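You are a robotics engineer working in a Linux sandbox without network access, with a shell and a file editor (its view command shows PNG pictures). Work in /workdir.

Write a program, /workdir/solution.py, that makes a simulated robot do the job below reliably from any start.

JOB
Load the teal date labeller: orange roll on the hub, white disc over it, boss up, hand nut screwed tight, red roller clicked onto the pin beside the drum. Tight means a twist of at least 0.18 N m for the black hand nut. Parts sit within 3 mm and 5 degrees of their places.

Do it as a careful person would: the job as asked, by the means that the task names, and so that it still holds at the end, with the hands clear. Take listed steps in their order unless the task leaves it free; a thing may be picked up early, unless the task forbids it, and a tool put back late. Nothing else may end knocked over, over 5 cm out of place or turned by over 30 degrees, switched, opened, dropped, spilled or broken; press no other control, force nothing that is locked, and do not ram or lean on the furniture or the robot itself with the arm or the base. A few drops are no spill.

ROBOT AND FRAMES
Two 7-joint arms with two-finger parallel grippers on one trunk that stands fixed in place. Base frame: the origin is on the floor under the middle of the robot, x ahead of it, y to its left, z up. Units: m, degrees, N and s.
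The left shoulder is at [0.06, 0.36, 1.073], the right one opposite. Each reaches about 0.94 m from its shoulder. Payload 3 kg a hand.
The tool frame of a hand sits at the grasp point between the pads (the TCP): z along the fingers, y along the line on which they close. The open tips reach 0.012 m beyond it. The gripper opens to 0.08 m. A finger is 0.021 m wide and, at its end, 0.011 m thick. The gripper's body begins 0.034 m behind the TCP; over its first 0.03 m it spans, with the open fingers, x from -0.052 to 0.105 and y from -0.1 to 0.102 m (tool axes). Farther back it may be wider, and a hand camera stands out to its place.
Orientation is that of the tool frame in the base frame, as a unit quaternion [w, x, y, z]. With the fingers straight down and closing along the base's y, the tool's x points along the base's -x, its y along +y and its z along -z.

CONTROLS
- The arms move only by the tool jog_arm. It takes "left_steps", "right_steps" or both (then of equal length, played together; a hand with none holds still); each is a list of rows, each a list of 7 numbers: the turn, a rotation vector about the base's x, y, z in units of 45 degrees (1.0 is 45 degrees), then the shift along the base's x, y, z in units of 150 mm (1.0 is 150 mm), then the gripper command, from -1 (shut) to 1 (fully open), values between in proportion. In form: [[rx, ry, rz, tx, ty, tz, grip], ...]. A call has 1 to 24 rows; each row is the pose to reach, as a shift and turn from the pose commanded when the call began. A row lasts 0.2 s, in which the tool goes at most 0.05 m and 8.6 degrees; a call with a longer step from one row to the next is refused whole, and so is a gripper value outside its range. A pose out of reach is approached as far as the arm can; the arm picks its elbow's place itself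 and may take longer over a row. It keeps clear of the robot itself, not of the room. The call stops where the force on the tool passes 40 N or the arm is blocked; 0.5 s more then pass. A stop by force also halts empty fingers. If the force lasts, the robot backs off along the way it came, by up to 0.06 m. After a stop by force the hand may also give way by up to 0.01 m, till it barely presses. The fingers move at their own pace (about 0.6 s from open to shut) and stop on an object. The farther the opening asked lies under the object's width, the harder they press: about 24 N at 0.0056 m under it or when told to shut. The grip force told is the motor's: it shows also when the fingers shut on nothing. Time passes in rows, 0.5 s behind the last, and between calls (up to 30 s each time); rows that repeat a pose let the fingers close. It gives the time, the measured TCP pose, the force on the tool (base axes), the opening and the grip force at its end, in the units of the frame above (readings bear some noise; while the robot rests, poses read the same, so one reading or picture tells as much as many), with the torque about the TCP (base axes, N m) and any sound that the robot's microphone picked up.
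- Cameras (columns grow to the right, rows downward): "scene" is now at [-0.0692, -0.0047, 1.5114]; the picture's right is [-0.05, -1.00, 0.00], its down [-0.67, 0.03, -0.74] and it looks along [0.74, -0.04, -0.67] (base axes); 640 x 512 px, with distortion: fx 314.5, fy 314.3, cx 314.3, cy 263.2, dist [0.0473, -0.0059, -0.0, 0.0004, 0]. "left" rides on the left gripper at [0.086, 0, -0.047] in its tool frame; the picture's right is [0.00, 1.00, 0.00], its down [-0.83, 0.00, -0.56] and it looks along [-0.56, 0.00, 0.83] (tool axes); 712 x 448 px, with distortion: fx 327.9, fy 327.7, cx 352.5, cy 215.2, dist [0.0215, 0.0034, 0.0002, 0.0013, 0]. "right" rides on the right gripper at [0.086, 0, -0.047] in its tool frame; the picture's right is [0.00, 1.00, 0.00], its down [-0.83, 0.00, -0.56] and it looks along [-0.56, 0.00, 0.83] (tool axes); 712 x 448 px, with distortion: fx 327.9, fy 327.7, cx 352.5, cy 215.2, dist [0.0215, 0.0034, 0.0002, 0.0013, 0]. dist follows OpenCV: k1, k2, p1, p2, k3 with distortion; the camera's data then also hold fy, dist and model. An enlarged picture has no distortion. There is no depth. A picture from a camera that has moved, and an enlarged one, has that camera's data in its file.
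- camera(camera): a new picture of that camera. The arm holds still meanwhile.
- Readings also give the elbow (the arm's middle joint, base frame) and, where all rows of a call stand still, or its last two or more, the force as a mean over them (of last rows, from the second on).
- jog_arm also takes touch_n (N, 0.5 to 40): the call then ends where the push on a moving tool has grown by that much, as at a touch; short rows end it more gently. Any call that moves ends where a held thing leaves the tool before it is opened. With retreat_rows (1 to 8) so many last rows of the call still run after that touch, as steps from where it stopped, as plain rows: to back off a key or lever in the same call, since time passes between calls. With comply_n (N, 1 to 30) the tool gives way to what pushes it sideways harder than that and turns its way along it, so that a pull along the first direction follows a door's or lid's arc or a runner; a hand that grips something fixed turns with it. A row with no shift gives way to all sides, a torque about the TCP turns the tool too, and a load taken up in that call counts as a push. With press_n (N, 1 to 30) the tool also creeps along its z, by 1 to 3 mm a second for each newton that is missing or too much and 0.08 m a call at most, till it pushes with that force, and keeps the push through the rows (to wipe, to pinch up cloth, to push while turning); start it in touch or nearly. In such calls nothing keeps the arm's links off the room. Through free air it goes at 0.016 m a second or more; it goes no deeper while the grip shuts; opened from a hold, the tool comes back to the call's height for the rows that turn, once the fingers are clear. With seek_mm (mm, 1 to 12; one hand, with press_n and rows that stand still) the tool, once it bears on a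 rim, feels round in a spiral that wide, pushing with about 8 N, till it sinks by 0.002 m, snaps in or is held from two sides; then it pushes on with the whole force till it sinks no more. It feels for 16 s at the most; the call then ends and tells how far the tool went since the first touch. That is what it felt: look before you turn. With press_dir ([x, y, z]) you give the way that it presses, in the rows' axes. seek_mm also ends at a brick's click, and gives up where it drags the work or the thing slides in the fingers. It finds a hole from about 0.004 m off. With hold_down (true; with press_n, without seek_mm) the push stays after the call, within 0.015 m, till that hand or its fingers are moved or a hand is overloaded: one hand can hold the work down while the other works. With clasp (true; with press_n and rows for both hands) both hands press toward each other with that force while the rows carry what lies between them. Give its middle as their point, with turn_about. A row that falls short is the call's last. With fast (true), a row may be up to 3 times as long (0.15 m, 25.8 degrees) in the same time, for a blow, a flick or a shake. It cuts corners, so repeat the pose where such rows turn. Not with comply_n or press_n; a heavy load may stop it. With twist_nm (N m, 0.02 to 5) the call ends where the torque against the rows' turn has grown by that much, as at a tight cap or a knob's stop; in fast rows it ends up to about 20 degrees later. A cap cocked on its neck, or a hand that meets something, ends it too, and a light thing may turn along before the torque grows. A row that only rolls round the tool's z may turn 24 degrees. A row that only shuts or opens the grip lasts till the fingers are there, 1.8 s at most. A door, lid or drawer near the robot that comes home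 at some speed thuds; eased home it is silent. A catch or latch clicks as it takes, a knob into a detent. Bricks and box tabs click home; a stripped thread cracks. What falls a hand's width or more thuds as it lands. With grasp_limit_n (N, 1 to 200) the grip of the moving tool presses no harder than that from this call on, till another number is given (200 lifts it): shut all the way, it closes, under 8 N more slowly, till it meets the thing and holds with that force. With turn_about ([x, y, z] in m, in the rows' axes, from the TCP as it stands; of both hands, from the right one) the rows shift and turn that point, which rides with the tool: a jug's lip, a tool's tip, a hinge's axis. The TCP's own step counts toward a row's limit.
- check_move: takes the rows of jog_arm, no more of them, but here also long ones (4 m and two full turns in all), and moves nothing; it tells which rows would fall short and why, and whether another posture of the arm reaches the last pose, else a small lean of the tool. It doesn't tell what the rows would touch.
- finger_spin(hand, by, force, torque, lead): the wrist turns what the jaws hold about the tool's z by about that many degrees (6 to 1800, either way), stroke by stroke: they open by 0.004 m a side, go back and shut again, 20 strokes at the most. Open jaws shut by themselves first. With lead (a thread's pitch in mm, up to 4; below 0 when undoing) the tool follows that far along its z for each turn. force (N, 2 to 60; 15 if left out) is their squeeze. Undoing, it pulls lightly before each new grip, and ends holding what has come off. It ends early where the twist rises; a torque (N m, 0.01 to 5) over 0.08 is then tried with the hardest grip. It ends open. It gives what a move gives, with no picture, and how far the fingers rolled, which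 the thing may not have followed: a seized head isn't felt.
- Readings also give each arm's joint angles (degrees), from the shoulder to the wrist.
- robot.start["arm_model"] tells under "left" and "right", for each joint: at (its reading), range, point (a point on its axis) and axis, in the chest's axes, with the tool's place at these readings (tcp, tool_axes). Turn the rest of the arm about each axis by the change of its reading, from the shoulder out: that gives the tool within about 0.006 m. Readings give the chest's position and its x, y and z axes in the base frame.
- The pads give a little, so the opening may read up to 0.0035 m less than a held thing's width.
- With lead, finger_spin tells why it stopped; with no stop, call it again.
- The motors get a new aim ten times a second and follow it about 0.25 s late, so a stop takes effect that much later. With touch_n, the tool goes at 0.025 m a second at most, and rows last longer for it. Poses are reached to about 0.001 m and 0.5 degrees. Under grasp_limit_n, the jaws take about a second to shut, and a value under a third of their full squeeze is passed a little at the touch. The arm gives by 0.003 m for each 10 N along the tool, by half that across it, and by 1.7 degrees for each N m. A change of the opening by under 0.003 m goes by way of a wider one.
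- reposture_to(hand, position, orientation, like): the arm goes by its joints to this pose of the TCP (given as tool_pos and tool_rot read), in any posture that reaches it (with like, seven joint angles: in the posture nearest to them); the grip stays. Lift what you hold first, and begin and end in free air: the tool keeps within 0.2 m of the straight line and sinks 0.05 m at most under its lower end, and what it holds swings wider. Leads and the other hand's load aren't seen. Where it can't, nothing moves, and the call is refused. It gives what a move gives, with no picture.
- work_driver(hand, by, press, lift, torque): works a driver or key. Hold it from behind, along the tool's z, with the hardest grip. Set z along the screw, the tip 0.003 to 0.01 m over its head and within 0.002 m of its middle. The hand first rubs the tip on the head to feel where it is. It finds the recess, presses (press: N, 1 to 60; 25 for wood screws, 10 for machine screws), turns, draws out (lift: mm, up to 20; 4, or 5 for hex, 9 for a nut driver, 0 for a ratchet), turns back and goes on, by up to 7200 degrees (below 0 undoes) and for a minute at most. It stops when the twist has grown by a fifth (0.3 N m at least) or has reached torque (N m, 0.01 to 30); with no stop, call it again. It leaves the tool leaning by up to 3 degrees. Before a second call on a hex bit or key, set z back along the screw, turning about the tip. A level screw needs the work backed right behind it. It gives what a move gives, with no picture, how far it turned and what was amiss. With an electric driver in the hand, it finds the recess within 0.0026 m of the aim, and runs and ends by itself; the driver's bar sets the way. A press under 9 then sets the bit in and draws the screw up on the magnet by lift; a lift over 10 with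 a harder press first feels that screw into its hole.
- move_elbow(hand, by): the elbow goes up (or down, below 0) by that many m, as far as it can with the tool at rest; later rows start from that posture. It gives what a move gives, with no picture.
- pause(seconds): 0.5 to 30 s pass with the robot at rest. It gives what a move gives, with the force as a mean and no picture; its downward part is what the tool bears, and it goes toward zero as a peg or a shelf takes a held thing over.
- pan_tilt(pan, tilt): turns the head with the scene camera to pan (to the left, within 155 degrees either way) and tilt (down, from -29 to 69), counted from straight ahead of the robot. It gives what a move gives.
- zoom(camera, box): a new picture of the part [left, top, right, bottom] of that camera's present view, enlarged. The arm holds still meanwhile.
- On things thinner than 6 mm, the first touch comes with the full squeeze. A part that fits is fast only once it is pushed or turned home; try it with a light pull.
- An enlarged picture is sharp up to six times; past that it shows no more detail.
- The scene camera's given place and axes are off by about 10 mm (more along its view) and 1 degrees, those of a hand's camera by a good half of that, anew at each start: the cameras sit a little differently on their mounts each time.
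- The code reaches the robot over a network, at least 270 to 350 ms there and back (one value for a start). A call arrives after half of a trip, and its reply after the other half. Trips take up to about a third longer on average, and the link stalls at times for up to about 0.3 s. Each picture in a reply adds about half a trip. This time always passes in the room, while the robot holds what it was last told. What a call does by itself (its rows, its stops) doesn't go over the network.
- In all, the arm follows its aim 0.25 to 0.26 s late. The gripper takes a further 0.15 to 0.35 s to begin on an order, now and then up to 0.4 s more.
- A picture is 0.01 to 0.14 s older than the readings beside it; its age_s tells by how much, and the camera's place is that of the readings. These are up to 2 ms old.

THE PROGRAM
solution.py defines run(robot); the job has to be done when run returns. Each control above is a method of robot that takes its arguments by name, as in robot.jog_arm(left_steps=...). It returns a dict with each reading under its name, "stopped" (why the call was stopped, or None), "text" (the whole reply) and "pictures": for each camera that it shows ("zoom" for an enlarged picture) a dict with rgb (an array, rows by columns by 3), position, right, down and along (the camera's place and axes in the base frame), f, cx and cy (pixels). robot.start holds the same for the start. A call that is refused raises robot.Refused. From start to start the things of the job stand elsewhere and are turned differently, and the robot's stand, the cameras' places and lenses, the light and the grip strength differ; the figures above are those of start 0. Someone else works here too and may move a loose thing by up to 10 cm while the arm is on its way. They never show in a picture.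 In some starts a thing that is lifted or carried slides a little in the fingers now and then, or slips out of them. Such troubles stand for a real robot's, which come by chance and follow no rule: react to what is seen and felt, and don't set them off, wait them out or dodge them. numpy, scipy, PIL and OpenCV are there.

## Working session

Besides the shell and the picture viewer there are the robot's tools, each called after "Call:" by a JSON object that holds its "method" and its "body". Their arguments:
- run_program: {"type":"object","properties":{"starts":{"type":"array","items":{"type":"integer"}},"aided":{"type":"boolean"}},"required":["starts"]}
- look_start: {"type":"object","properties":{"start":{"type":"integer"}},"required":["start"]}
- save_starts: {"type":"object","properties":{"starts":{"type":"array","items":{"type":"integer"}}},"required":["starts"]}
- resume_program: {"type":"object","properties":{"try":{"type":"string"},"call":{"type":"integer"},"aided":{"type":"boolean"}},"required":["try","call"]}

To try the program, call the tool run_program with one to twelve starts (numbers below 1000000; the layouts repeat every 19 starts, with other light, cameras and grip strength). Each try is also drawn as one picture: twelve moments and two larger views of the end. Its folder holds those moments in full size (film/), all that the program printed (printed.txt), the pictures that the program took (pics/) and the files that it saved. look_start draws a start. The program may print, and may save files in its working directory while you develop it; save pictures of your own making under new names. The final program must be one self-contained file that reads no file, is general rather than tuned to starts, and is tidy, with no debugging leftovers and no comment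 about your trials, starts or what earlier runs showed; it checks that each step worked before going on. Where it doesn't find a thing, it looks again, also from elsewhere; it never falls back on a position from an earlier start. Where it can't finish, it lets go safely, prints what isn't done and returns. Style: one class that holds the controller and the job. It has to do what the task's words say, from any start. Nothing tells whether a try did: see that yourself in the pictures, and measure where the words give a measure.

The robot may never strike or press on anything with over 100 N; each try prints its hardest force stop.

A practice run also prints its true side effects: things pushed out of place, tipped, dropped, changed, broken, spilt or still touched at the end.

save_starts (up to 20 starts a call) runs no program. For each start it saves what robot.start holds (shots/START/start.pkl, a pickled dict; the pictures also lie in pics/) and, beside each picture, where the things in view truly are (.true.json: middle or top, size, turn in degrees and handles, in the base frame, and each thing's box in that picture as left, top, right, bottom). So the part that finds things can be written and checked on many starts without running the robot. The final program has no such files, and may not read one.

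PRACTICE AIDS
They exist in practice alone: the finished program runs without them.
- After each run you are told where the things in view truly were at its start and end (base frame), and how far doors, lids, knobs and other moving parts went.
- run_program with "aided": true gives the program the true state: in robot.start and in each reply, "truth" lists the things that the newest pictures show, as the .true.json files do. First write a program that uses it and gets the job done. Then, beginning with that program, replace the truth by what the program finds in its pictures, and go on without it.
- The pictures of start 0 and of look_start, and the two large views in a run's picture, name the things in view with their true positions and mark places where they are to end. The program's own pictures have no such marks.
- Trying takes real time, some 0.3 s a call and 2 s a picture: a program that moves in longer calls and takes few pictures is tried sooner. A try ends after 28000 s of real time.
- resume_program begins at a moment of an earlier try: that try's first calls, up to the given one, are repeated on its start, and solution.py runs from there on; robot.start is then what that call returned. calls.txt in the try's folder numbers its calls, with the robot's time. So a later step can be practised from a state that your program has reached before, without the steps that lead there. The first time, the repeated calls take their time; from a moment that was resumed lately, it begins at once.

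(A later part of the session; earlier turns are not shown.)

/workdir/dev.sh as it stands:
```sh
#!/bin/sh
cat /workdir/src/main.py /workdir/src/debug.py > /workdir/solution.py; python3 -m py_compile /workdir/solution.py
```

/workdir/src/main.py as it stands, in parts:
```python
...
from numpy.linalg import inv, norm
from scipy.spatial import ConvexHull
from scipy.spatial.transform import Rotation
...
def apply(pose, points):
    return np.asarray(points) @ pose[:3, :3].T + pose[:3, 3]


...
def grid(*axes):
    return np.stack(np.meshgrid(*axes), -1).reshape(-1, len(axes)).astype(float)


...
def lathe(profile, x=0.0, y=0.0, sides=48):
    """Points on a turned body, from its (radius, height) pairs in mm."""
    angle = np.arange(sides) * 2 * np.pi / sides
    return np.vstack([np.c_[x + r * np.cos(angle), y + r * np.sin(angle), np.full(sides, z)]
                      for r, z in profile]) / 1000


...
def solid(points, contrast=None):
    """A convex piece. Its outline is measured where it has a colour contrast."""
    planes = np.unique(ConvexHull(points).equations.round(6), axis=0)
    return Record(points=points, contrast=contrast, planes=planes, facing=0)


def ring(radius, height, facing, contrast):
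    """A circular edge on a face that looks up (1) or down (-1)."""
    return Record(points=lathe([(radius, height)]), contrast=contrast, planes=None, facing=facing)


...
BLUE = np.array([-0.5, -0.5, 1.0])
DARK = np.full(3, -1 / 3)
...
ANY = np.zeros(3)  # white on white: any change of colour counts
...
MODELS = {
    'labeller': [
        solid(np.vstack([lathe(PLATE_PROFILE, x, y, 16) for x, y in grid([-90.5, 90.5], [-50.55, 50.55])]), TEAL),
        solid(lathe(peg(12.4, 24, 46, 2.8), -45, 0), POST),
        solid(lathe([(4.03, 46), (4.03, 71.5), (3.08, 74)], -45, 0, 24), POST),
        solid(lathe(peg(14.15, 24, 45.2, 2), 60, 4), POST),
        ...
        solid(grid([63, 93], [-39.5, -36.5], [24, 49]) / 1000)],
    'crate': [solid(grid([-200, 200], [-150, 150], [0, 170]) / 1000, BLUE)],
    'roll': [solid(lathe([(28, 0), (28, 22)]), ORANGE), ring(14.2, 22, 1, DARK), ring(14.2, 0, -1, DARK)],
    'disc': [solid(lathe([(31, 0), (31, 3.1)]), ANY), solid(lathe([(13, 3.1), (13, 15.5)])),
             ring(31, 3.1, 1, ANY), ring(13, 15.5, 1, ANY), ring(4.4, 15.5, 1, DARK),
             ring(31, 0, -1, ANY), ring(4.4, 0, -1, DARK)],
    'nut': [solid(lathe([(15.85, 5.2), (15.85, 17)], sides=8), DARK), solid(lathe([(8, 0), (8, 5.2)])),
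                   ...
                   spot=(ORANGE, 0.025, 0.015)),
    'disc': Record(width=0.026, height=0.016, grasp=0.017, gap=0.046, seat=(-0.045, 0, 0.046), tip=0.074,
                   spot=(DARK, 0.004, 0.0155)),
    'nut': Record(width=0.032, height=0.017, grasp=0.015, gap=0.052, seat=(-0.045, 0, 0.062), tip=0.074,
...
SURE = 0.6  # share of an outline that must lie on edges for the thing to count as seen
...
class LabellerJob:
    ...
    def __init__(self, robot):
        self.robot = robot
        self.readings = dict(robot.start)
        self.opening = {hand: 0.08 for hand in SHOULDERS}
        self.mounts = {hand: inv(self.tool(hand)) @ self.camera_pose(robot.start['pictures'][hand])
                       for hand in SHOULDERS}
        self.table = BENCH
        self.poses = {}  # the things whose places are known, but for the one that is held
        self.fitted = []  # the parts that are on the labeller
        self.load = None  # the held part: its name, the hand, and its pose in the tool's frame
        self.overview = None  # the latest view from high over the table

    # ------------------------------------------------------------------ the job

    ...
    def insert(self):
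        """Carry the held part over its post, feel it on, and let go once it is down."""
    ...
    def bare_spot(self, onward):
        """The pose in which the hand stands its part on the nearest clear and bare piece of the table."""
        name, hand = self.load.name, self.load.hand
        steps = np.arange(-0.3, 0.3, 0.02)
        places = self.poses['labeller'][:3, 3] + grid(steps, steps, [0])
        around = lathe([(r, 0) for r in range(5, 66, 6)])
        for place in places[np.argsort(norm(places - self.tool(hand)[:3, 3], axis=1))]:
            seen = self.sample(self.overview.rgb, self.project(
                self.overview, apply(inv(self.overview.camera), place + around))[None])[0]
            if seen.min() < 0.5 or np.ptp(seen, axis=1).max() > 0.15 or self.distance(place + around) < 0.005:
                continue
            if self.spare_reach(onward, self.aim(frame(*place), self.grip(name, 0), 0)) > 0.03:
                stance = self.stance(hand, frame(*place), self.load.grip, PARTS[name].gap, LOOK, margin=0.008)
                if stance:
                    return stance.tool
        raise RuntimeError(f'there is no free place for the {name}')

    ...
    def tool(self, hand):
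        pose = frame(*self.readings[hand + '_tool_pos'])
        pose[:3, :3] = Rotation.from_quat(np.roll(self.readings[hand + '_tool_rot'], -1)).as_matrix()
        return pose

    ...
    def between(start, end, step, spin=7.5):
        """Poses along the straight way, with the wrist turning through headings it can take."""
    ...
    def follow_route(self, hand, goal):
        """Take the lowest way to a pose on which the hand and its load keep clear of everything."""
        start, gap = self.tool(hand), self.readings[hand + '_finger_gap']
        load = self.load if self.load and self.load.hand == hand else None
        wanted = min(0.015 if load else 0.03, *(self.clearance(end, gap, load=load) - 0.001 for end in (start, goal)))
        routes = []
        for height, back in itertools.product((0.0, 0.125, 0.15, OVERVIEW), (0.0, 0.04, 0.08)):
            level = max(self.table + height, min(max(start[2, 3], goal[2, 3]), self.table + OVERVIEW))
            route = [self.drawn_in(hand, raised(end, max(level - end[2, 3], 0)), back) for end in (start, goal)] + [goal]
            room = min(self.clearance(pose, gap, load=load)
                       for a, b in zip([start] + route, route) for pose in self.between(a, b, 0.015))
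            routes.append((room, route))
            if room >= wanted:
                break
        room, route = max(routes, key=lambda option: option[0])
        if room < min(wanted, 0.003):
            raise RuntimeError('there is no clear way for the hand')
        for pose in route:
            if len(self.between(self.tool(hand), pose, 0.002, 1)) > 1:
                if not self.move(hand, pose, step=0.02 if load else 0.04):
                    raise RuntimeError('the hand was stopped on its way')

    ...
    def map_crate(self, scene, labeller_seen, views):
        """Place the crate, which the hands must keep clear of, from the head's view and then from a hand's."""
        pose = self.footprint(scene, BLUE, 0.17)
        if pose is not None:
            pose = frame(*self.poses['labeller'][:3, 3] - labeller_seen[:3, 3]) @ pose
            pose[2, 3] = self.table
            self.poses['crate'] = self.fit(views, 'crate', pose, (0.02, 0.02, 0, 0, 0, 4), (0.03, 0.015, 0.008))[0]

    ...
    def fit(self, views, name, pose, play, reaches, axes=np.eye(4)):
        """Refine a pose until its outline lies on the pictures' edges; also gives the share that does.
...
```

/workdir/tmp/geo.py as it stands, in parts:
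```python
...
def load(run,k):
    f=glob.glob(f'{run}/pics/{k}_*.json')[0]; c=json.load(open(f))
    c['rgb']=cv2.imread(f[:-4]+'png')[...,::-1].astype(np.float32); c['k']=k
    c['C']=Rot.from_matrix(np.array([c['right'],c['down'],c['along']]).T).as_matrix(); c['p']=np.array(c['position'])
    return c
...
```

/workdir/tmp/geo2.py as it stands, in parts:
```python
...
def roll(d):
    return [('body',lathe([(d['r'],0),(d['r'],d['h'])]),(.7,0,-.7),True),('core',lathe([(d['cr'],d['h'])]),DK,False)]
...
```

```bash
cd /workdir && sed -n 700,960p src/main.py; cat src/debug.py; cat tmp/vt.py
```

```text
        for name in self.fitted + ['labeller']:
            self.poses[name] = pose @ inv(known) @ self.poses[name]
        return True

    def find_part(self, view, name):
        """The pose of a loose part anywhere in the view, or None."""
        found = [self.place_part(view, name, frame(x, y, self.table), 0.008 if name == 'disc' else 0.024)
                 for x, y in self.spots(view, name)]
        pose, share = max(found, key=lambda option: option[1], default=(None, 0))
        return pose if share > SURE + 0.1 else None

    def track(self, view, name, near, spread, height_play=0.0007):
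        """The pose of a part that should be about there, or None."""
        pose, share = self.place_part(view, name, near, spread, height_play)
        return pose if share > SURE else None

    def place_part(self, view, name, near, spread, height_play=0.0007):
        """The pose within spread of this one that best fits the view, with the share of its outline that is seen."""
        step = max(0.001, spread / 12)
        steps = np.arange(-spread, spread + step / 2, step)
        spins = (0, 11, 22, 34) if name == 'nut' else (0,)
        score, pose = self.scan(view, name, [near @ frame(rz=spin) for spin in spins], grid(steps, steps, [0]), step)
        if score < 0.4:
            return pose, 0
        return self.fit([view], name, pose, (0.003, 0.003, height_play, 0, 0, 10 * (name == 'nut')),
                        (0.003, 0.002, 0.001))

    def measure_load(self, view):
        """Measure how the held part lies in the fingers, which it may have slid in."""
        name, tool = self.load.name, view.tool
        play = (0.002, 0.0005, 0.002, 1, 3, 10 * (name == 'nut'))
        pose, share = self.fit([view], name, tool @ self.load.grip, play, (0.002, 0.001), tool)
        if share < 0.8:
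            tilts = [tool @ frame(ry=tilt) @ self.load.grip @ frame(rz=spin) for tilt in range(-30, 31, 5)
                     for spin in ((0, 15, 30) if name == 'nut' else (0,))]
            shifts = grid(np.arange(-0.012, 0.0121, 0.001), [0], np.arange(-0.008, 0.0161, 0.001)) @ tool[:3, :3].T
            slid = self.fit([view], name, self.scan(view, name, tilts, shifts, 0.001)[1], play, (0.002, 0.001), tool)
            pose, share = max((pose, share), slid, key=lambda option: option[1])
        if share < 0.5:
            raise RuntimeError(f'the {name} cannot be made out between the fingers')
        self.load.grip = inv(tool) @ pose

    def spots(self, view, name):
        """Places on the table round the labeller that stand out the way this part does, best first."""
        contrast, radius, height = PARTS[name].spot
        steps = np.arange(-0.42, 0.42, 0.002)
        places = self.poses['labeller'][:3, 3] + grid(steps, steps, [height]).reshape(len(steps), -1, 3)
        top = self.sample(view.rgb - 1, self.project(view, apply(inv(view.camera), places))) @ contrast
        top = cv2.GaussianBlur(top, (0, 0), radius / 0.004)
        around = [np.roll(top, shift, (0, 1)) for shift in np.round(lathe([(radius, 0)], sides=12)[:, :2] * 1e6).astype(int)]
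        stand_out = top - np.sort(around, axis=0)[-4]
        peaks = (stand_out == cv2.dilate(stand_out, np.ones((9, 9)))) & (stand_out > 0.05)
        return places[peaks][np.argsort(-stand_out[peaks])][:16, :2]

    def patch(self, view, colour):
        """The outline pixels of the largest patch in the labeller's teal or the crate's blue, if any."""
        r, g, b = cv2.GaussianBlur(view.rgb, (0, 0), 1.0).transpose(2, 0, 1)
        if colour is TEAL:
            mask = (g - r > 0.33 * g + 0.02) & (b > 0.65 * g) & (b < 1.15 * g)
        else:
            mask = (b - g > 0.33 * b + 0.02) & (g > 0.9 * r)
        mask = cv2.morphologyEx(mask.astype(np.uint8), cv2.MORPH_CLOSE, np.ones((5, 5), np.uint8))
        shapes = cv2.findContours(mask, cv2.RETR_EXTERNAL, cv2.CHAIN_APPROX_SIMPLE)[0]
        largest = max(shapes, key=cv2.contourArea, default=None)
        if largest is None or cv2.contourArea(largest) < (0.04 * view.f) ** 2:
            return None
        return cv2.convexHull(largest)[:, 0].astype(float)

    def footprint(self, view, colour, height):
        """The pose of the upright box of that colour and height, its long side along x, if it is in view."""
        pixels = self.patch(view, colour)
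        if pixels is None:
            return None
        low, high = (self.on_plane(view, pixels, self.table + z)[:, :2].astype(np.float32) for z in (0, height))
        area, both = cv2.intersectConvexConvex(1000 * low, 1000 * high)
        if area < 2500:
            return None
        (x, y), (length, width), angle = cv2.minAreaRect(both)
        return frame(x / 1000, y / 1000, self.table, rz=angle + 90 * (length < width))

    def sight_labeller(self, view, play):
        """The labeller's pose from its colour and outline in one view, or None."""
        rough = self.footprint(view, TEAL, 0.024)
        if rough is None:
            return None
        fits = [self.fit([view], 'labeller', rough @ frame(rz=half), play, (0.012, 0.008, 0.004, 0.002, 0.001))
                for half in (0, 180)]
        pose, share = max(fits, key=lambda fit: fit[1])
        return pose if share > SURE else None

    # ------------------------------------------------------------------ outlines in pictures

    @staticmethod
    def as_view(shot, camera, hand=None, gap=0.08, tool=None):
        """A picture, balanced so that the table is white, with the pose of its camera."""
        rgb = shot['rgb'].astype(np.float32)
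        pixels = rgb[::4, ::4].reshape(-1, 3)
        grey = pixels[np.ptp(pixels, axis=1) <= 0.3 * pixels.max(1)]
        level = grey.mean(1)
        white = np.median(grey[level >= np.median(level)], axis=0) if len(grey) else 128
        return Record(rgb=rgb / np.maximum(white, 20), f=shot['f'], centre=np.array([shot['cx'], shot['cy']]),
                      camera=camera, hand=hand, gap=gap, tool=tool, slopes={})

    @staticmethod
    def project(view, points):
        """Pixels of points given in the camera's frame."""
        return view.f * points[..., :2] / np.maximum(points[..., 2:], 1e-3) + view.centre

    @staticmethod
    def on_plane(view, pixels, height):
        """Where the rays through these pixels meet a level plane."""
        rays = np.c_[(pixels - view.centre) / view.f, np.ones(len(pixels))] @ view.camera[:3, :3].T
        return view.camera[:3, 3] + rays * (height - view.camera[2, 3]) / np.minimum(rays[:, 2:], -1e-3)

    @staticmethod
    def sample(image, pixels):
        return cv2.remap(image, pixels.astype(np.float32), None, cv2.INTER_LINEAR)

    def steps(self, view, pixels, normals, contrast, blur=0.0):
        """By how much the weighted colour drops along the normals at these pixels, and changes across them."""
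        blur = round(max(blur, 1.2), 1)
        if blur not in view.slopes:
            smooth = cv2.GaussianBlur(view.rgb, (0, 0), blur) * (2.5 * blur / 8)
            view.slopes[blur] = [cv2.Sobel(smooth, -1, 1, 0), cv2.Sobel(smooth, -1, 0, 1)]
        right, down = (self.sample(image, pixels) for image in view.slopes[blur])
        x, y = normals[..., :1], normals[..., 1:]
        drop, sideways = (np.where(contrast.any(-1), (slope * contrast).sum(-1), np.sqrt((slope ** 2).mean(-1)))
                          for slope in (-right * x - down * y, right * y - down * x))
        return drop, abs(sideways)

    @staticmethod
    def screened(points, eye, planes, beyond=False):
        """Which points a convex piece hides from the eye; with beyond, also those seen against it."""
        room = -(points @ planes[:, :3].T + planes[:, 3] + 0.0002)
        rate = (eye - points) @ planes[:, :3].T
        limit = room / np.where(abs(rate) < 1e-12, 1e-12, rate)
        return np.where(rate < 0, limit, -1 if beyond else 0).max(1) < np.where(rate >= 0, limit, 1).min(1)

    @staticmethod
    def fingers(gap):
        """The two fingers as convex pieces in the tool's frame."""
        tip = grid([-0.012, 0.012], [gap / 2 - 0.002, gap / 2 + 0.013], [0.013])
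        root = grid([-0.014, 0.014], [gap / 2 - 0.002, gap / 2 + 0.034], [-0.05])
        return [solid(np.vstack([tip, root]) * [1, side, 1]) for side in (1, -1)]

    def outline(self, view, name, pose):
        """The visible edge points of a thing (in its own frame), their outward normals and contrasts."""
        to_camera = inv(view.camera) @ pose
        eye = inv(to_camera)[:3, 3]
        screens = [(inv(place) @ pose, piece) for other, place in self.poses.items() if other != name
                   for piece in MODELS[other]]
        if view.hand:
            screens += [(inv(view.tool) @ pose, piece) for piece in self.fingers(view.gap)]
        if self.load and self.load.hand == view.hand and self.load.name != name:
            screens += [(inv(view.tool @ self.load.grip) @ pose, piece) for piece in MODELS[self.load.name]]
        edges = []
        for piece in MODELS[name]:
            if piece.contrast is None or piece.facing * (eye[2] - piece.points[0, 2]) < 0:
                continue
            seen = apply(to_camera, piece.points)
            seen = Rotation.align_vectors([0, 0, 1], seen.mean(0))[0].apply(seen)
            flat = self.project(view, seen)
            loop = cv2.convexHull(flat.astype(np.float32), returnPoints=False)[:, 0]
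            loop = np.r_[loop, loop[0]]
            along = np.r_[0, np.cumsum(norm(np.diff(flat[loop], axis=0), axis=1))]
            marks = np.linspace(0, along[-1], int(np.clip(along[-1] / 3, 24, 240)), endpoint=False)
            points, ahead, behind = (np.stack([np.interp(marks + shift, along, piece.points[loop, k], period=along[-1])
                                               for k in range(3)], 1) for shift in (0, 1, -1))
            tangent = self.project(view, apply(to_camera, ahead)) - self.project(view, apply(to_camera, behind))
            normals = tangent[:, ::-1] * [1, -1] / np.maximum(norm(tangent, axis=1, keepdims=True), 1e-9)
            pixels = self.project(view, apply(to_camera, points))
            keep = ((pixels > 5) & (pixels < np.array(view.rgb.shape[1::-1]) - 6)).all(1)
            if piece.contrast is TEAL:  # seen edge-on, the plate's sides mirror the table
                sight = np.cross(points - eye, ahead - behind)
                keep &= (points[:, 2] > 0.015) | (abs(sight[:, 2]) > 0.3 * norm(sight, axis=1))
            for other in MODELS[name]:
                if other is not piece and other.planes is not None:
                    keep[keep] = ~self.screened(points[keep], eye, other.planes, beyond=name == 'roller')
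            for into, other in screens:
                if other.planes is not None:
                    keep[keep] = ~self.screened(apply(into, points[keep]), apply(into, eye), other.planes)
            edges.append(np.c_[points, normals, np.tile(piece.contrast, (len(points), 1))][keep])
        edges = np.vstack(edges)
        return edges[:, :3], edges[:, 3:5], edges[:, 5:]

    @staticmethod
    def scale(view, pose):
        """Pixels per metre at a thing's distance."""
        return view.f / max((inv(view.camera) @ pose)[2, 3], 0.08)

    def scan(self, view, name, poses, shifts, step):
        """The best of these poses, each moved by each of the shifts, with how well edges follow it."""
        best = (-1.0, poses[0])
        for pose in poses:
            points, normals, contrast = (part[::2] for part in self.outline(view, name, pose))
            if len(points) < 8:
                continue
            pixels = self.project(view, apply(inv(view.camera), apply(pose, points) + shifts[:, None]))
            drop, sideways = self.steps(view, pixels, normals, contrast, 0.6 * step * self.scale(view, poses[0]))
            faint = 0.015 if name == 'disc' else 0.06
            scores = (np.maximum(drop - sideways, 0) / np.sqrt(drop ** 2 + sideways ** 2 + faint ** 2)).mean(1)
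            if scores.max() > best[0]:
                best = (scores.max(), frame(*shifts[scores.argmax()]) @ pose)
        return best

    def match(self, view, name, pose, reach):
        """Edges of the picture within reach of the outline: its points, their normals, the edges' pixels."""
        points, normals, contrast = self.outline(view, name, pose)
        if not len(points):
            return points, normals, normals, 0
        pixels = self.project(view, apply(inv(view.camera) @ pose, points))
        span = np.ceil(max(reach * self.scale(view, pose), 1.5)) + 0.5
        offsets = np.arange(-span, span + 0.1, 0.5)
        across = pixels[:, None] + offsets[:, None] * normals[:, None]
        drop, sideways = self.steps(view, across, normals[:, None], contrast[:, None])
        before, middle, after = drop[:, :-2], drop[:, 1:-1], drop[:, 2:]
        peaks = np.where((middle >= before) & (middle > after) & (middle > 1.5 * sideways[:, 1:-1]), middle, 0)
        chosen = np.arange(len(points)), (peaks * (1 - 0.5 * (offsets[1:-1] / span) ** 2)).argmax(1)
        bend = np.minimum(before - 2 * middle + after, -1e-9)
        offset = offsets[1:-1][chosen[1]] + 0.25 * ((before - after) / bend)[chosen]
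        found = peaks[chosen] > (0.012 if name == 'disc' else 0.03)
        return points[found], normals[found], (pixels + offset[:, None] * normals)[found], len(points)

    def fit(self, views, name, pose, play, reaches, axes=np.eye(4)):
        """Refine a pose until its outline lies on the pictures' edges; also gives the share that does.

        play: how far it may shift along and turn about the given axes; six more values free
        the mount of the views' camera as well.
        """
        play = np.r_[play, np.zeros(12 - len(play))]
        free = np.flatnonzero(play)
        pivot = frame(*pose[:3, 3]) @ frame(0, 0, 0, *turn(np.eye(4), axes))
        cameras = [view.camera for view in views]
        change = np.zeros(12)

        def placed(change):
            return pivot @ frame(*change[:6]) @ inv(pivot) @ pose

        def misses(change):
            thing, mount = placed(change), frame(*change[6:])
            return np.concatenate([
                ((self.project(view, apply(inv(camera @ mount) @ thing, points)) - pixels) * normals).sum(1)
                for view, camera, (points, normals, pixels, _) in zip(views, cameras, matches)])

        for reach in reaches:
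            matches = [self.match(view, name, placed(change), reach) for view in views]
            soft = max(0.6, reach * self.scale(views[0], pose) / 5)
            for _ in range(4):
                miss = misses(change)
                rates = np.stack([misses(change + 1e-3 * play * (np.arange(12) == k)) - miss for k in free], 1) / 1e-3
                weighted = rates.T / (soft ** 2 + miss ** 2) / 10
                change[free] -= play[free] * np.linalg.solve(weighted @ rates + np.eye(len(free)),
                                                             weighted @ miss + change[free] / play[free])
            for view, camera in zip(views, cameras):
                view.camera = camera @ frame(*change[6:])
        close = abs(misses(change)) < max(1.2, 0.0006 * self.scale(views[0], pose))
        return placed(change), close.sum() / max(sum(match[3] for match in matches), 24 * len(views))


def run(robot):
    LabellerJob(robot).run()


# ---- development wrapper ----
import pickle as _pk, traceback as _tb, time as _tm
np.set_printoptions(precision=4, suppress=True, linewidth=220)
def _d(T): return 'None' if T is None else f'{(T[:3,3]*1000).round(1)} yaw {heading(T):.1f} slant {slant(T):.1f}'
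_N={'labeller':'date labeller','roll':'orange label roll','disc':'white guide disc','nut':'black hand nut','roller':'red ink roller','crate':'picking crate'}
class Dev(LabellerJob):
    def __init__(s,robot):
        super().__init__(robot); s.log=[]; s.truth={}; s.ncall=0; s.quiet=False
        for nm in ('jog_arm','zoom','pan_tilt','pause','check_move','camera'):
            def wrap(f,nm=nm):
                def g(**k):
                    r=f(**k); s.ncall+=1
                    for t in r.get('truth',[]) or []: s.truth[t['name']]=t
                    s.lastreply=r; return r
                return g
            if not hasattr(s,'_R'): s._R=Record(start=robot.start,Refused=robot.Refused)
            setattr(s._R,nm,wrap(getattr(robot,nm)))
        s.robot=s._R
    def tr(s,name):
        t=s.truth.get(_N[name]); return '' if not t else f"truth {t['centre']} yaw {t.get('yaw')} tilt {t.get('tilt')} {t.get('foot_top_z')}"
    def jog(s,hand,poses,**o):
        try: return super().jog(hand,poses,**o)
        finally:
            r=s.readings; T=s.tool(hand); extra={k:v for k,v in s.lastreply.items() if k not in s.robot.start and 'mean' not in k and 'allow' not in k and k!='truth'}
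            if not s.quiet or r['stopped'] or 'twist_nm' in o:
                print(f"   c{s.ncall} t{r['time']} {hand[0]} n{len(poses)} {o or ''} at {(T[:3,3]*1000).round(1)} yaw {heading(T):.0f} err {((T[:3,3]-poses[-1][:3,3])*1000).round(1)} {norm(turn(T,poses[-1])):.1f} F{r[hand+'_force']} T{r[hand+'_wrist_torque']} gap {r[hand+'_finger_gap']} {r[hand+'_grip_force']} {r['stopped'] or ''} {extra or ''}")
    def look(s,c):
        v=super().look(c)
        s.log.append(dict(cam=c,shot={k:s.lastreply['pictures']['zoom'][k] for k in ('rgb','f','cx','cy')},camera=v.camera.copy(),tool=v.tool,gap=v.gap,poses={k:p.copy() for k,p in s.poses.items()},load=s.load and dict(vars(s.load)),fitted=list(s.fitted),table=s.table,truth=dict(s.truth),call=s.ncall,mounts=dict(s.mounts),who=_tb.extract_stack()[-2].name))
        print(f'  LOOK {len(s.log)-1} c{s.ncall} {c} {s.log[-1]["who"]}'); return v
    def fit(s,views,name,pose,play,*a,**k):
        r=super().fit(views,name,pose,play,*a,**k); who=_tb.extract_stack(limit=4)
        if 'find_part' not in [w.name for w in who] and 'sight_labeller' not in [w.name for w in who]:
            print(f'  fit {name} [{who[-2].name}] {_d(r[0])} share {r[1]:.2f} moved {((r[0][:3,3]-pose[:3,3])*1000).round(1)} {s.tr(name)}')
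        return r
    def find_part(s,v,name):
        r=super().find_part(v,name); print('  find',name,_d(r),s.tr(name)); return r
    def measure_load(s,v):
        g=s.load.grip.copy(); super().measure_load(v); n=s.load.grip
        print('  LOAD',s.load.name,'change',((n[:3,3]-g[:3,3])*1000).round(1),turn(g,n).round(1),'now',(n[:3,3]*1000).round(1))
    def calibrate(s,v,table_play):
        super().calibrate(v,table_play); print('  table',round(s.table,4))
    def feel_table_height(s,h):
        super().feel_table_height(h); print('  felt table',round(s.table,4))
    def plan(s,name):
        t=_tm.time(); r=super().plan(name); print('  PLAN',name,r[0],'lean %.0f'%slant(r[1],DOWN),r[2],'%.1fs'%(_tm.time()-t)); return r
    def sweep(s,*a):
        r=super().sweep(*a); print('  SWEEP',r); return r
    def stroke(s,*a,**k):
        s.quiet=True
        try: return super().stroke(*a,**k)
        finally: s.quiet=False
def run(robot):
    j=Dev(robot); t=_tm.time()
    try: j.run()
    except Exception: print('CRASH',_tb.format_exc())
    finally:
        _pk.dump(j.log,open('log.pkl','wb')); print('real',round(_tm.time()-t),'cpu',round(_tm.process_time()),'calls',j.ncall,'sim',j.readings['time'])
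import sys,pickle,time; sys.path.insert(0,'src'); sys.path.insert(0,'tmp')
import importlib, main
from main import *
np.set_printoptions(precision=4, suppress=True, linewidth=200)
a=np.radians(34.22); NOM=np.eye(4); NOM[:3,:3]=np.array([[0,1,0],[-np.cos(a),0,-np.sin(a)],[-np.sin(a),0,np.cos(a)]]).T; NOM[:3,3]=[0.086,0,-0.047]
def job():
    j=LabellerJob.__new__(LabellerJob); j.poses={}; j.table=0.85; j.load=None; j.fitted=[]; return j
def shotcam(s):
    T=np.eye(4); T[:3,:3]=Rotation.from_matrix(np.array([s['right'],s['down'],s['along']]).T).as_matrix(); T[:3,3]=s['position']; return T
def mk(e,mount=NOM,gap=0.08):
    tag,h,pose,s=e
    if h=='scene': return LabellerJob.as_view(s,shotcam(s))
    T=np.eye(4); T[:3,:3]=pose[1].as_matrix(); T[:3,3]=pose[0]
    return LabellerJob.as_view(s,T@mount,h,gap,T)
def show(j,v,items,text=''):
    im=(np.clip(v.rgb[...,::-1]*0.65,0,1)**0.8*255).astype(np.uint8).copy()
    for name,pose in items:
        if pose is None: continue
        P,n,c=j.outline(v,name,pose)
        for u in j.project(v,apply(inv(v.camera)@pose,P)): cv2.circle(im,tuple(np.round(u).astype(int)),0,(0,255,255),-1)
    cv2.putText(im,text,(3,18),0,0.6,(0,255,0),2); return cv2.resize(im,(712,449))
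def mont(ims,cols,sc=1,out='tmp/m.png'):
    ims=list(ims)
    while len(ims)%cols: ims.append(ims[0]*0)
    cv2.imwrite(out,cv2.resize(np.vstack([np.hstack(ims[i:i+cols]) for i in range(0,len(ims),cols)]),None,fx=sc,fy=sc,interpolation=cv2.INTER_AREA))
def desc(T): return None if T is None else f'{(T[:3,3]*1000).round(1)} {turn(np.eye(4),T).round(1)}'
def replay(e):
    j=job(); j.poses={k:p.copy() for k,p in e['poses'].items()}; j.table=e['table']; j.fitted=list(e['fitted']); j.load=e['load'] and Record(**e['load']); j.mounts=e['mounts']
    v=LabellerJob.as_view(e['shot'],e['camera'].copy(),None if e['cam']=='scene' else e['cam'],e['gap'],e['tool'])
    return j,v
def rlog(run):
    import glob
    return pickle.load(open(glob.glob(f'runs/{run}*/log.pkl')[0],'rb'))
```

View /workdir/start0/pics/000_scene.png

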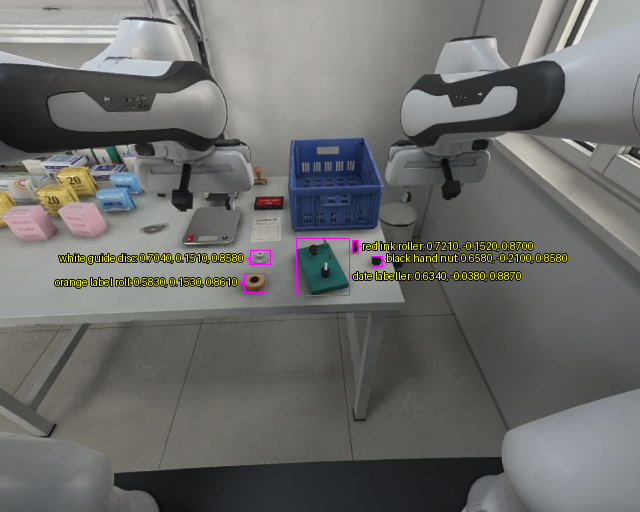

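```bash
cd /workdir && ls runs tmp && cat tmp/sh.py tmp/t8.py && python3 - <<'E'
import json,glob
for s in range(19):
    d={}
    for f in glob.glob(f'shots/{s}/pics/*.true.json')+glob.glob(f'shots/{s}/*.true.json'):
        j=json.load(open(f))
        L=j if isinstance(j,list) else j.get('things',j)
        for t in L: d[t['name']]=t
    print(s,' | '.join(f"{k.split()[-1]} {v['centre'][0]:.3f},{v['centre'][1]:.3f} {v.get('yaw')}" for k,v in d.items()))
E
```

```text
runs:
002_start3
003_start0
004_start0
005_start0
006_start0
007_start0
008_start0
008_start11
008_start14
008_start3
009_start0
010_start0

tmp:
a1.py
a2.py
base.py
c2_0_left.pkl
c2_0_right.pkl
c2_11_left.pkl
c2_11_right.pkl
c2_14_left.pkl
c2_14_right.pkl
c2_3_left.pkl
c2_3_right.pkl
cal_0_left_given.pkl
cal_0_left_tcp.pkl
cal_0_right_given.pkl
cal_0_right_tcp.pkl
cal_11_left_given.pkl
cal_11_left_tcp.pkl
cal_11_right_given.pkl
cal_11_right_tcp.pkl
cal_14_left_given.pkl
cal_14_left_tcp.pkl
cal_14_right_given.pkl
cal_14_right_tcp.pkl
cal_3_left_given.pkl
cal_3_left_tcp.pkl
cal_3_right_given.pkl
cal_3_right_tcp.pkl
disc.png
discL.png
dump.py
e1.py
e2.py
e3.py
e4.py
e5.py
e6.py
e7.py
geo.py
geo2.py
geo3.py
geo4.py
geo5.py
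lab.pkl
lst.py
m.png
m2.png
mm.py
mont.py
nut.png
p1.py
reach.py
roll.png
rollL.png
roller.png
sh.py
t1.py
t2.py
t3.py
t4.py
t5.py
t6.py
t7.py
t8.py
vt.py
import sys; sys.path.insert(0,'tmp')
from vt import *
run,cols,sc=sys.argv[1],int(sys.argv[2]),float(sys.argv[3]); log=rlog(run); ims=[]
for a in sys.argv[4:]:
    raw=a.endswith('r'); i=int(a.rstrip('r')); e=log[i]; j,v=replay(e)
    items=list(j.poses.items())+([(j.load.name,v.tool@j.load.grip)] if j.load and v.hand==j.load.hand else [])
    ims.append(show(j,v,[] if raw else items,f"{i} {e['who']}"))
mont(ims,cols,sc)
import sys; sys.path.insert(0,'tmp')
from vt import *
log=rlog('010'); ims=[]
for i in (0,11,18,42,44,48):
    j,v=replay(log[i]); C=frame(1.025,-0.1,0.85); j.poses={}
    im=show(j,v,[],str(i)); sx=712/v.rgb.shape[1]; sy=449/v.rgb.shape[0]
    P=MODELS['crate'][0].points
    for a,b in itertools.combinations(P,2):
        if (a!=b).sum()==1:
            X=apply(inv(v.camera)@C,np.linspace(a,b,80)); X=X[X[:,2]>0.05]
            for u in j.project(v,X): cv2.circle(im,(int(u[0]*sx),int(u[1]*sy)),0,(0,255,255),-1)
    ims.append(im)
mont(ims,3,0.85)
# disc dimensions
def disc(R,z0,t,br,h,hr): return [solid(lathe([(R,z0),(R,t)]),ANY),solid(lathe([(br,t),(br,h)])),ring(R,t,1,ANY),ring(br,h,1,ANY),ring(hr,h,1,DARK)]
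from scipy.optimize import least_squares
D=np.array([31,0,3.1,13,15.5,4.4])
for it in range(2):
    MODELS['disc']=disc(*D); data=[]
    for i in (33,34,36,37,45,46,64,65,67,68,70,71):
        j,v=replay(log[i]); T,sh=j.place_part(v,'disc',j.poses['disc'],0.006); X,n,u,_=j.match(v,'disc',T,0.0008)
        r=norm(X[:,:2],axis=1)*1000; z=X[:,2]*1000; kind=np.where(r<8,0,np.where(r<20,1,np.where(z>D[2]-0.01,2,np.where(z<D[1]+0.01,3,4))))
        data.append((j,v,T,X[:,:2]/r[:,None],kind,n,u))
    def res(x):
        R,z0,t,br,h,hr=x[:6]; o=[]
        for k,(j,v,T,d,kind,n,u) in enumerate(data):
            X=np.c_[d*np.array([hr,br,R,R,R])[kind][:,None],np.array([h,h,t,z0,t/2])[kind]/1000]+[*T[:2,3]+x[6+2*k:8+2*k]/1000,0.85]
            o.append(((j.project(v,apply(inv(v.camera),X))-u)*n).sum(1))
        return np.concatenate(o)
    r=least_squares(res,np.r_[D,np.zeros(24)],loss='cauchy',f_scale=0.4); D=r.x[:6]; print(D,np.median(abs(r.fun)))
0 labeller 0.634,-0.038 14.0 | roll 0.583,0.153 45.0 | disc 0.704,0.151 -52.0 | nut 0.658,-0.210 68.0 | roller 0.721,-0.152 -10.0 | button 0.789,0.275 None
1 labeller 0.605,-0.100 -93.0 | roll 0.532,0.089 68.0 | disc 0.662,0.080 -30.0 | nut 0.543,-0.262 -119.0 | roller 0.740,-0.176 -135.0 | button 0.739,0.175 None | switch 0.739,0.288 None | card 0.805,0.045 -87.0 | scale 0.825,0.230 -90.0
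2 labeller 0.623,0.033 -101.0 | roll 0.583,0.244 -98.0 | disc 0.712,0.240 68.0 | nut 0.606,-0.128 84.0 | roller 0.717,-0.117 125.0 | button 0.789,0.325 None
3 labeller 0.693,-0.006 -87.0 | roll 0.703,0.231 -132.0 | disc 0.802,0.165 104.0 | nut 0.591,-0.040 154.0 | roller 0.827,0.047 -63.0 | button 0.839,0.325 None | switch 0.839,0.438 None | card 0.891,0.212 -84.0
4 labeller 0.635,-0.027 -89.0 | roll 0.547,0.123 72.0 | disc 0.649,0.178 -104.0 | nut 0.540,-0.078 167.0 | roller 0.615,-0.166 -17.0 | button 0.789,0.275 None | switch 0.789,0.388 None | scale 0.875,0.330 -90.0
5 labeller 0.791,-0.121 139.0 | roll 0.677,0.087 53.0 | disc 0.803,0.121 -170.0 | nut 0.632,-0.233 59.0 | roller 0.749,-0.261 41.0 | button 0.889,0.225 None
6 labeller 0.644,-0.068 86.0 | roll 0.568,0.119 34.0 | disc 0.764,-0.033 71.0 | nut 0.548,-0.071 170.0 | roller 0.776,-0.109 -10.0 | button 0.789,0.225 None | switch 0.789,0.338 None | scale 0.875,0.280 -90.0 | card 0.855,0.095 -87.0
7 labeller 0.641,0.039 103.0 | roll 0.611,0.330 52.0 | disc 0.744,0.229 -142.0 | nut 0.582,-0.111 -107.0 | roller 0.508,-0.010 147.0 | button 0.739,0.375 None | switch 0.739,0.488 None | card 0.832,0.268 -87.0 | scale 0.825,0.430 -90.0
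8 labeller 0.669,-0.025 -96.0 | roll 0.686,0.144 -50.0 | disc 0.788,0.051 -85.0 | nut 0.645,-0.169 6.0 | roller 0.779,-0.047 -13.0
9 labeller 0.660,0.038 -165.0 | roll 0.637,0.200 -48.0 | disc 0.739,0.233 -142.0 | nut 0.571,-0.113 84.0 | roller 0.797,-0.033 33.0
10 labeller 0.551,-0.069 -87.0 | roll 0.528,0.103 -37.0 | disc 0.672,-0.036 80.0 | nut 0.445,-0.057 146.0 | roller 0.638,-0.257 176.0 | button 0.689,0.225 None | card 0.755,0.095 -87.0 | switch 0.689,0.338 None | scale 0.775,0.280 -90.0
11 labeller 0.731,0.002 -147.0 | roll 0.659,0.188 155.0 | disc 0.770,0.218 -100.0 | nut 0.658,-0.134 -67.0 | roller 0.810,-0.129 -148.0
12 labeller 0.716,0.036 -108.0 | roll 0.635,0.344 152.0 | disc 0.724,0.224 -70.0 | nut 0.662,-0.113 58.0 | roller 0.719,-0.101 -116.0 | button 0.839,0.375 None | switch 0.839,0.488 None | card 0.905,0.245 -87.0 | scale 0.925,0.430 -90.0
13 labeller 0.637,-0.047 -85.0 | roll 0.609,0.122 124.0 | disc 0.701,0.179 165.0 | nut 0.672,-0.209 75.0 | roller 0.786,-0.202 148.0 | button 0.789,0.275 None | card 0.855,0.145 -87.0 | switch 0.789,0.388 None | scale 0.875,0.330 -90.0 | lid 1.013,0.145 None
14 labeller 0.618,-0.031 114.0 | roll 0.609,0.153 51.0 | disc 0.705,0.159 -106.0 | nut 0.582,-0.199 -89.0 | roller 0.758,-0.120 -38.0 | button 0.789,0.275 None
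15 labeller 0.606,-0.152 -100.0 | roll 0.526,0.072 53.0 | disc 0.619,0.062 99.0 | nut 0.471,-0.146 124.0 | roller 0.720,-0.250 73.0 | button 0.739,0.175 None | switch 0.739,0.288 None | card 0.805,0.045 -87.0 | scale 0.825,0.230 -90.0
16 labeller 0.680,0.016 -92.0 | roll 0.658,0.271 70.0 | disc 0.717,0.172 144.0 | nut 0.576,-0.032 173.0 | roller 0.780,-0.040 55.0 | button 0.839,0.325 None | switch 0.839,0.438 None | card 0.905,0.195 -87.0 | scale 0.925,0.380 -90.0
17 labeller 0.672,0.041 92.0 | roll 0.671,0.261 -149.0 | disc 0.811,0.043 121.0 | nut 0.635,-0.130 -58.0 | roller 0.710,-0.144 -135.0 | button 0.839,0.325 None
18 labeller 0.739,-0.025 28.0 | roll 0.666,0.205 53.0 | disc 0.834,0.175 -177.0 | nut 0.791,-0.186 161.0 | roller 0.856,-0.185 128.0 | button 0.889,0.275 None | switch 0.889,0.388 None
```

```bash
cd /workdir && python3 - <<'E'
import json,glob
for s in (1,13):
    d={}
    for f in glob.glob(f'shots/{s}/pics/*.true.json')+glob.glob(f'shots/{s}/*.true.json'):
        j=json.load(open(f))
        L=j if isinstance(j,list) else j.get('things',j)
        for t in L: d[t['name']]=t
    for k,v in d.items(): print(s,v)
E
python3 - <<'E'
import re
p='/workdir/src/main.py'; s=open(p).read()
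s=s.replace("""    'crate': [solid(grid([-200, 200], [-150, 150], [0, 170]) / 1000, BLUE)],""",
"""    'crate': [solid(np.vstack([grid([-186, 186], [-136, 136], [0]), grid([-200, 200], [-150, 150], [170])]) / 1000, BLUE)],""")
s=s.replace("""    'disc': [solid(lathe([(31, 0), (31, 3.1)]), ANY), solid(lathe([(13, 3.1), (13, 15.5)])),
             ring(31, 3.1, 1, ANY), ring(13, 15.5, 1, ANY), ring(4.4, 15.5, 1, DARK),
             ring(31, 0, -1, ANY), ring(4.4, 0, -1, DARK)],""",
"""    'disc': [solid(lathe([(31, 0), (31, 4)]), ANY), solid(lathe([(13, 4), (13, 16)])),
             ring(31, 4, 1, ANY), ring(13, 16, 1, ANY), ring(4.3, 16, 1, DARK),
             ring(31, 0, -1, ANY), ring(4.3, 0, -1, DARK)],""")
s=s.replace("width=0.026, height=0.016, grasp=0.017","width=0.026, height=0.016, grasp=0.018").replace("spot=(DARK, 0.004, 0.0155)","spot=(DARK, 0.004, 0.016)")
open(p,'w').write(s)
E
python3 tmp/sh.py 010 3 0.85 0 11 18 42 44 48
```

```text
1 {'name': 'date labeller', 'centre': [0.605, -0.1, 0.887], 'size': [0.19, 0.11, 0.074], 'yaw': -93.0, 'tilt': 0, 'foot_top_z': [0.85, 0.924], 'box': [-26, 97, 220, 212]}
1 {'name': 'orange label roll', 'centre': [0.532, 0.089, 0.861], 'size': [0.056, 0.056, 0.022], 'yaw': 68.0, 'tilt': 0, 'foot_top_z': [0.85, 0.872], 'box': [257, 52, 323, 122]}
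1 {'name': 'white guide disc', 'centre': [0.662, 0.08, 0.858], 'size': [0.062, 0.062, 0.016], 'yaw': -30.0, 'tilt': 0, 'foot_top_z': [0.85, 0.866], 'box': [269, 177, 323, 224]}
1 {'name': 'black hand nut', 'centre': [0.543, -0.262, 0.858], 'size': [0.032, 0.032, 0.017], 'yaw': -119.0, 'tilt': 0, 'foot_top_z': [0.85, 0.867]}
1 {'name': 'red ink roller', 'centre': [0.74, -0.176, 0.87], 'size': [0.019, 0.019, 0.04], 'yaw': -135.0, 'tilt': 0, 'foot_top_z': [0.85, 0.89], 'box': [77, 246, 112, 277]}
1 {'name': 'bench scale tare button', 'centre': [0.739, 0.175, 0.869], 'handles': [[0.739, 0.175, 0.871]], 'moves': 'slides', 'axis': [0.0, 0.0, -1.0], 'now': -0.0, 'shut_open': [0.0, 0.002], 'box': [368, 255, 382, 267]}
1 {'name': 'scale power switch', 'centre': [0.739, 0.288, 0.872], 'handles': [[0.748, 0.288, 0.877]], 'moves': 'turns', 'axis': [0.0, 1.0, 0.0], 'pivot': [0.739, 0.288, 0.869], 'now': -9.0, 'shut_open': [-9.0, 9.0], 'box': [456, 251, 475, 274]}
1 {'name': 'goods-in card', 'centre': [0.805, 0.045, 0.85], 'size': [0.1, 0.14, 0.001], 'yaw': -87.0, 'tilt': 0, 'foot_top_z': [0.85, 0.851], 'box': [234, 247, 321, 319]}
1 {'name': 'bench scale', 'centre': [0.825, 0.23, 0.859], 'size': [0.17, 0.22, 0.018], 'yaw': -90.0, 'tilt': 0, 'foot_top_z': [0.85, 0.868], 'box': [351, 243, 487, 352]}
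13 {'name': 'date labeller', 'centre': [0.637, -0.047, 0.887], 'size': [0.19, 0.11, 0.074], 'yaw': -85.0, 'tilt': 0, 'foot_top_z': [0.85, 0.924], 'box': [-29, 21, 206, 170]}
13 {'name': 'orange label roll', 'centre': [0.609, 0.122, 0.861], 'size': [0.056, 0.056, 0.022], 'yaw': 124.0, 'tilt': 0, 'foot_top_z': [0.85, 0.872], 'box': [227, 34, 298, 108]}
13 {'name': 'white guide disc', 'centre': [0.701, 0.179, 0.858], 'size': [0.062, 0.062, 0.016], 'yaw': 165.0, 'tilt': 0, 'foot_top_z': [0.85, 0.866], 'box': [304, 135, 362, 190]}
13 {'name': 'black hand nut', 'centre': [0.672, -0.209, 0.858], 'size': [0.032, 0.032, 0.017], 'yaw': 75.0, 'tilt': 0, 'foot_top_z': [0.85, 0.867]}
13 {'name': 'red ink roller', 'centre': [0.786, -0.202, 0.87], 'size': [0.019, 0.019, 0.04], 'yaw': 148.0, 'tilt': 0, 'foot_top_z': [0.85, 0.89], 'box': [-25, 221, 19, 254]}
13 {'name': 'bench scale tare button', 'centre': [0.789, 0.275, 0.869], 'handles': [[0.789, 0.275, 0.871]], 'moves': 'slides', 'axis': [0.0, 0.0, -1.0], 'now': -0.0, 'shut_open': [0.0, 0.002], 'box': [407, 231, 423, 244]}
13 {'name': 'goods-in card', 'centre': [0.855, 0.145, 0.85], 'size': [0.1, 0.14, 0.001], 'yaw': -87.0, 'tilt': 0, 'foot_top_z': [0.85, 0.851], 'box': [262, 224, 350, 305]}
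13 {'name': 'scale power switch', 'centre': [0.789, 0.388, 0.872], 'handles': [[0.798, 0.388, 0.877]], 'moves': 'turns', 'axis': [0.0, 1.0, 0.0], 'pivot': [0.789, 0.388, 0.869], 'now': -9.0, 'shut_open': [-9.0, 9.0], 'box': [502, 226, 524, 251]}
13 {'name': 'bench scale', 'centre': [0.875, 0.33, 0.859], 'size': [0.17, 0.22, 0.018], 'yaw': -90.0, 'tilt': 0, 'foot_top_z': [0.85, 0.868], 'box': [381, 218, 535, 339]}
13 {'name': 'ink pad lid', 'centre': [1.013, 0.145, 0.866], 'handles': [[0.974, 0.145, 0.864]], 'moves': 'turns', 'axis': [0.0, 1.0, 0.0], 'pivot': [1.052, 0.145, 0.86], 'now': -0.0, 'shut_open': [0.0, 175.0], 'box': [278, 331, 351, 364]}
```

View /workdir/tmp/m.png

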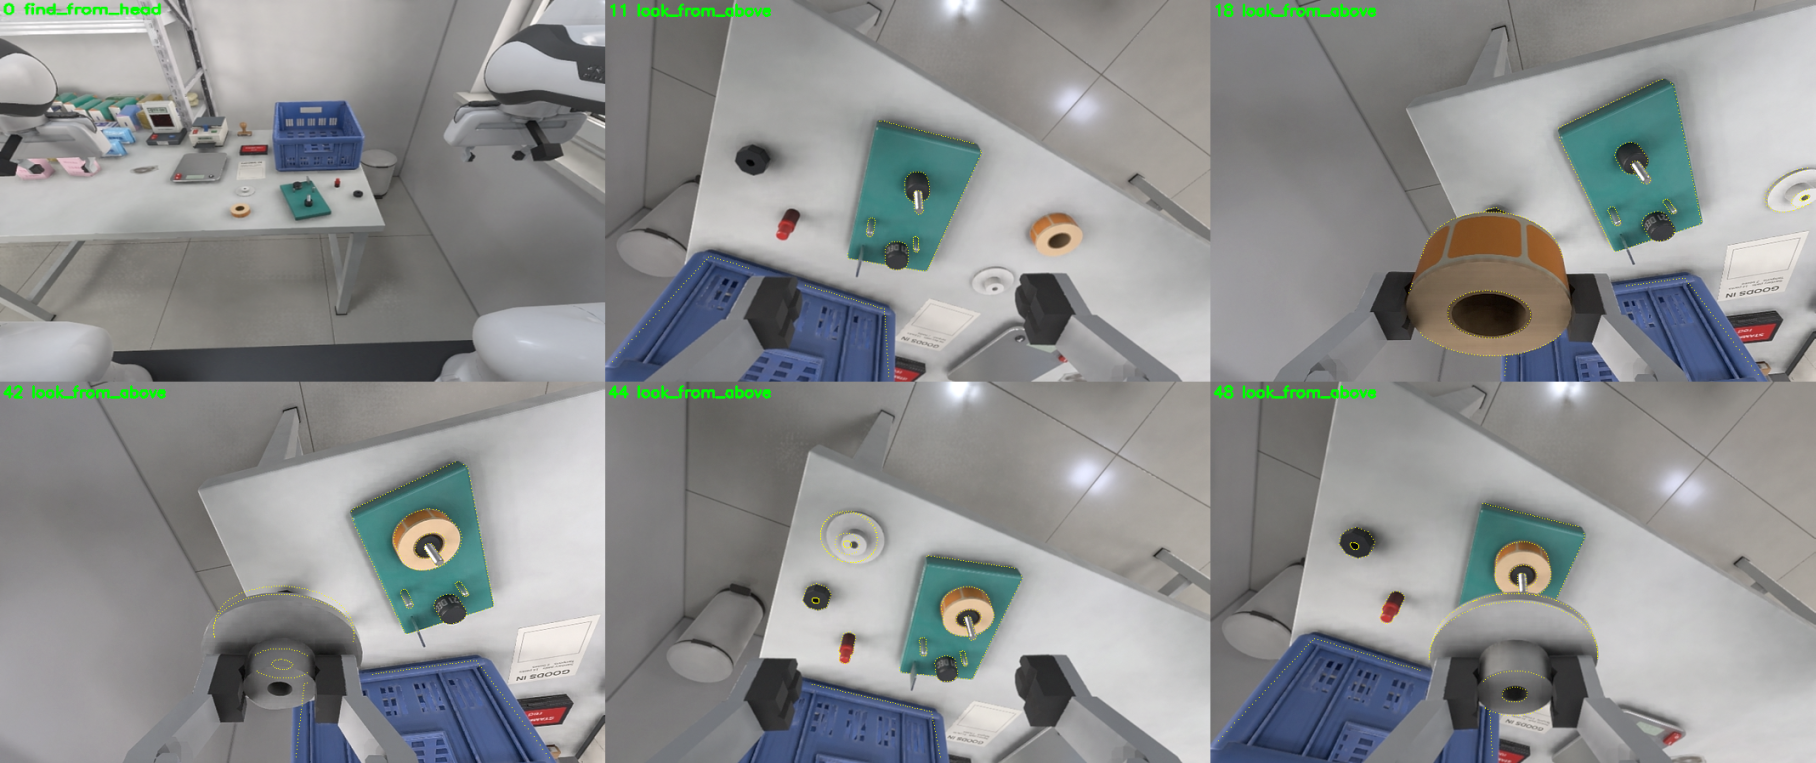

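```bash
cd /workdir && python3 - <<'E'
p='/workdir/src/main.py'; s=open(p).read()
def rep(a,b):
    global s
    assert s.count(a)==1,(s.count(a),a); s=s.replace(a,b)
rep("""    'crate': [solid(np.vstack([grid([-186, 186], [-136, 136], [0]), grid([-200, 200], [-150, 150], [170])]) / 1000, BLUE)],""",
"""    'crate': [solid(grid([-0.2, 0.2], [-0.15, 0.15], [0, 0.17]))],
    'crate walls': [solid(np.vstack([grid([-0.186, 0.186], [-0.136, 0.136], [0]),
                                     grid([-0.2, 0.2], [-0.15, 0.15], [0.17])]), BLUE)],""")
rep("""            self.poses['crate'] = self.fit(views, 'crate', pose, (0.02, 0.02, 0, 0, 0, 4), (0.03, 0.015, 0.008))[0]""",
"""            self.poses['crate'], _ = self.fit(views, 'crate walls', pose, (0.02, 0.02, 0, 0, 0, 4),
                                              (0.03, 0.015, 0.008))""")
rep("from scipy.spatial import ConvexHull","from scipy.spatial import ConvexHull, Delaunay")
rep("""        self.overview = None  # the latest view from high over the table
""","""        self.overview = None  # the latest view from high over the table
        self.stands = []  # where parts have been seen standing: between these places there is table
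""")
rep("""        places = self.poses['labeller'][:3, 3] + grid(steps, steps, [0])
        around""","""        places = self.poses['labeller'][:3, 3] + grid(steps, steps, [0])
        corners = apply(self.poses['labeller'], MODELS['labeller'][0].points)
        places = places[Delaunay(np.vstack([corners, *self.stands])[:, :2]).find_simplex(places[:, :2]) >= 0]
        around""")
rep("""                    self.poses[name] = pose
                    seen.append(name)""","""                    self.poses[name] = pose
                    self.stands.append(pose[:3, 3])
                    seen.append(name)""")
rep("""            pose, share = max((pose, share), slid, key=lambda option: option[1])
        if share < 0.5:""","""            if slid[1] > max(share + 0.05, SURE + 0.05):
                pose, share = slid
        if share < 0.5:""")
rep("""        around = [np.roll(top, shift, (0, 1)) for shift in np.round(lathe([(radius, 0)], sides=12)[:, :2] * 1e6).astype(int)]""",
"""        around = [np.roll(top, (round(x), round(y)), (0, 1))
                  for x, y, _ in lathe([(2000 * radius, 0)], sides=12) / 0.002]""")
rep("""            if len(self.between(self.tool(hand), pose, 0.002, 1)) > 1:""","""            if len(self.between(self.tool(hand), pose, 0.004, 1.5)) > 1:""")
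open(p,'w').write(s)
E
./dev.sh; python3 - <<'E'
import sys; sys.path.insert(0,'/workdir/tmp'); import os; os.chdir('/workdir')
from vt import *
print((lathe([(2000*0.025,0)],sides=12)/0.002)[:2], (lathe([(0.025,0)],sides=12)*1e6)[:2])
E
```

```text
[[25.      0.      0.    ]
 [21.6506 12.5     0.    ]] [[25.      0.      0.    ]
 [21.6506 12.5     0.    ]]
```

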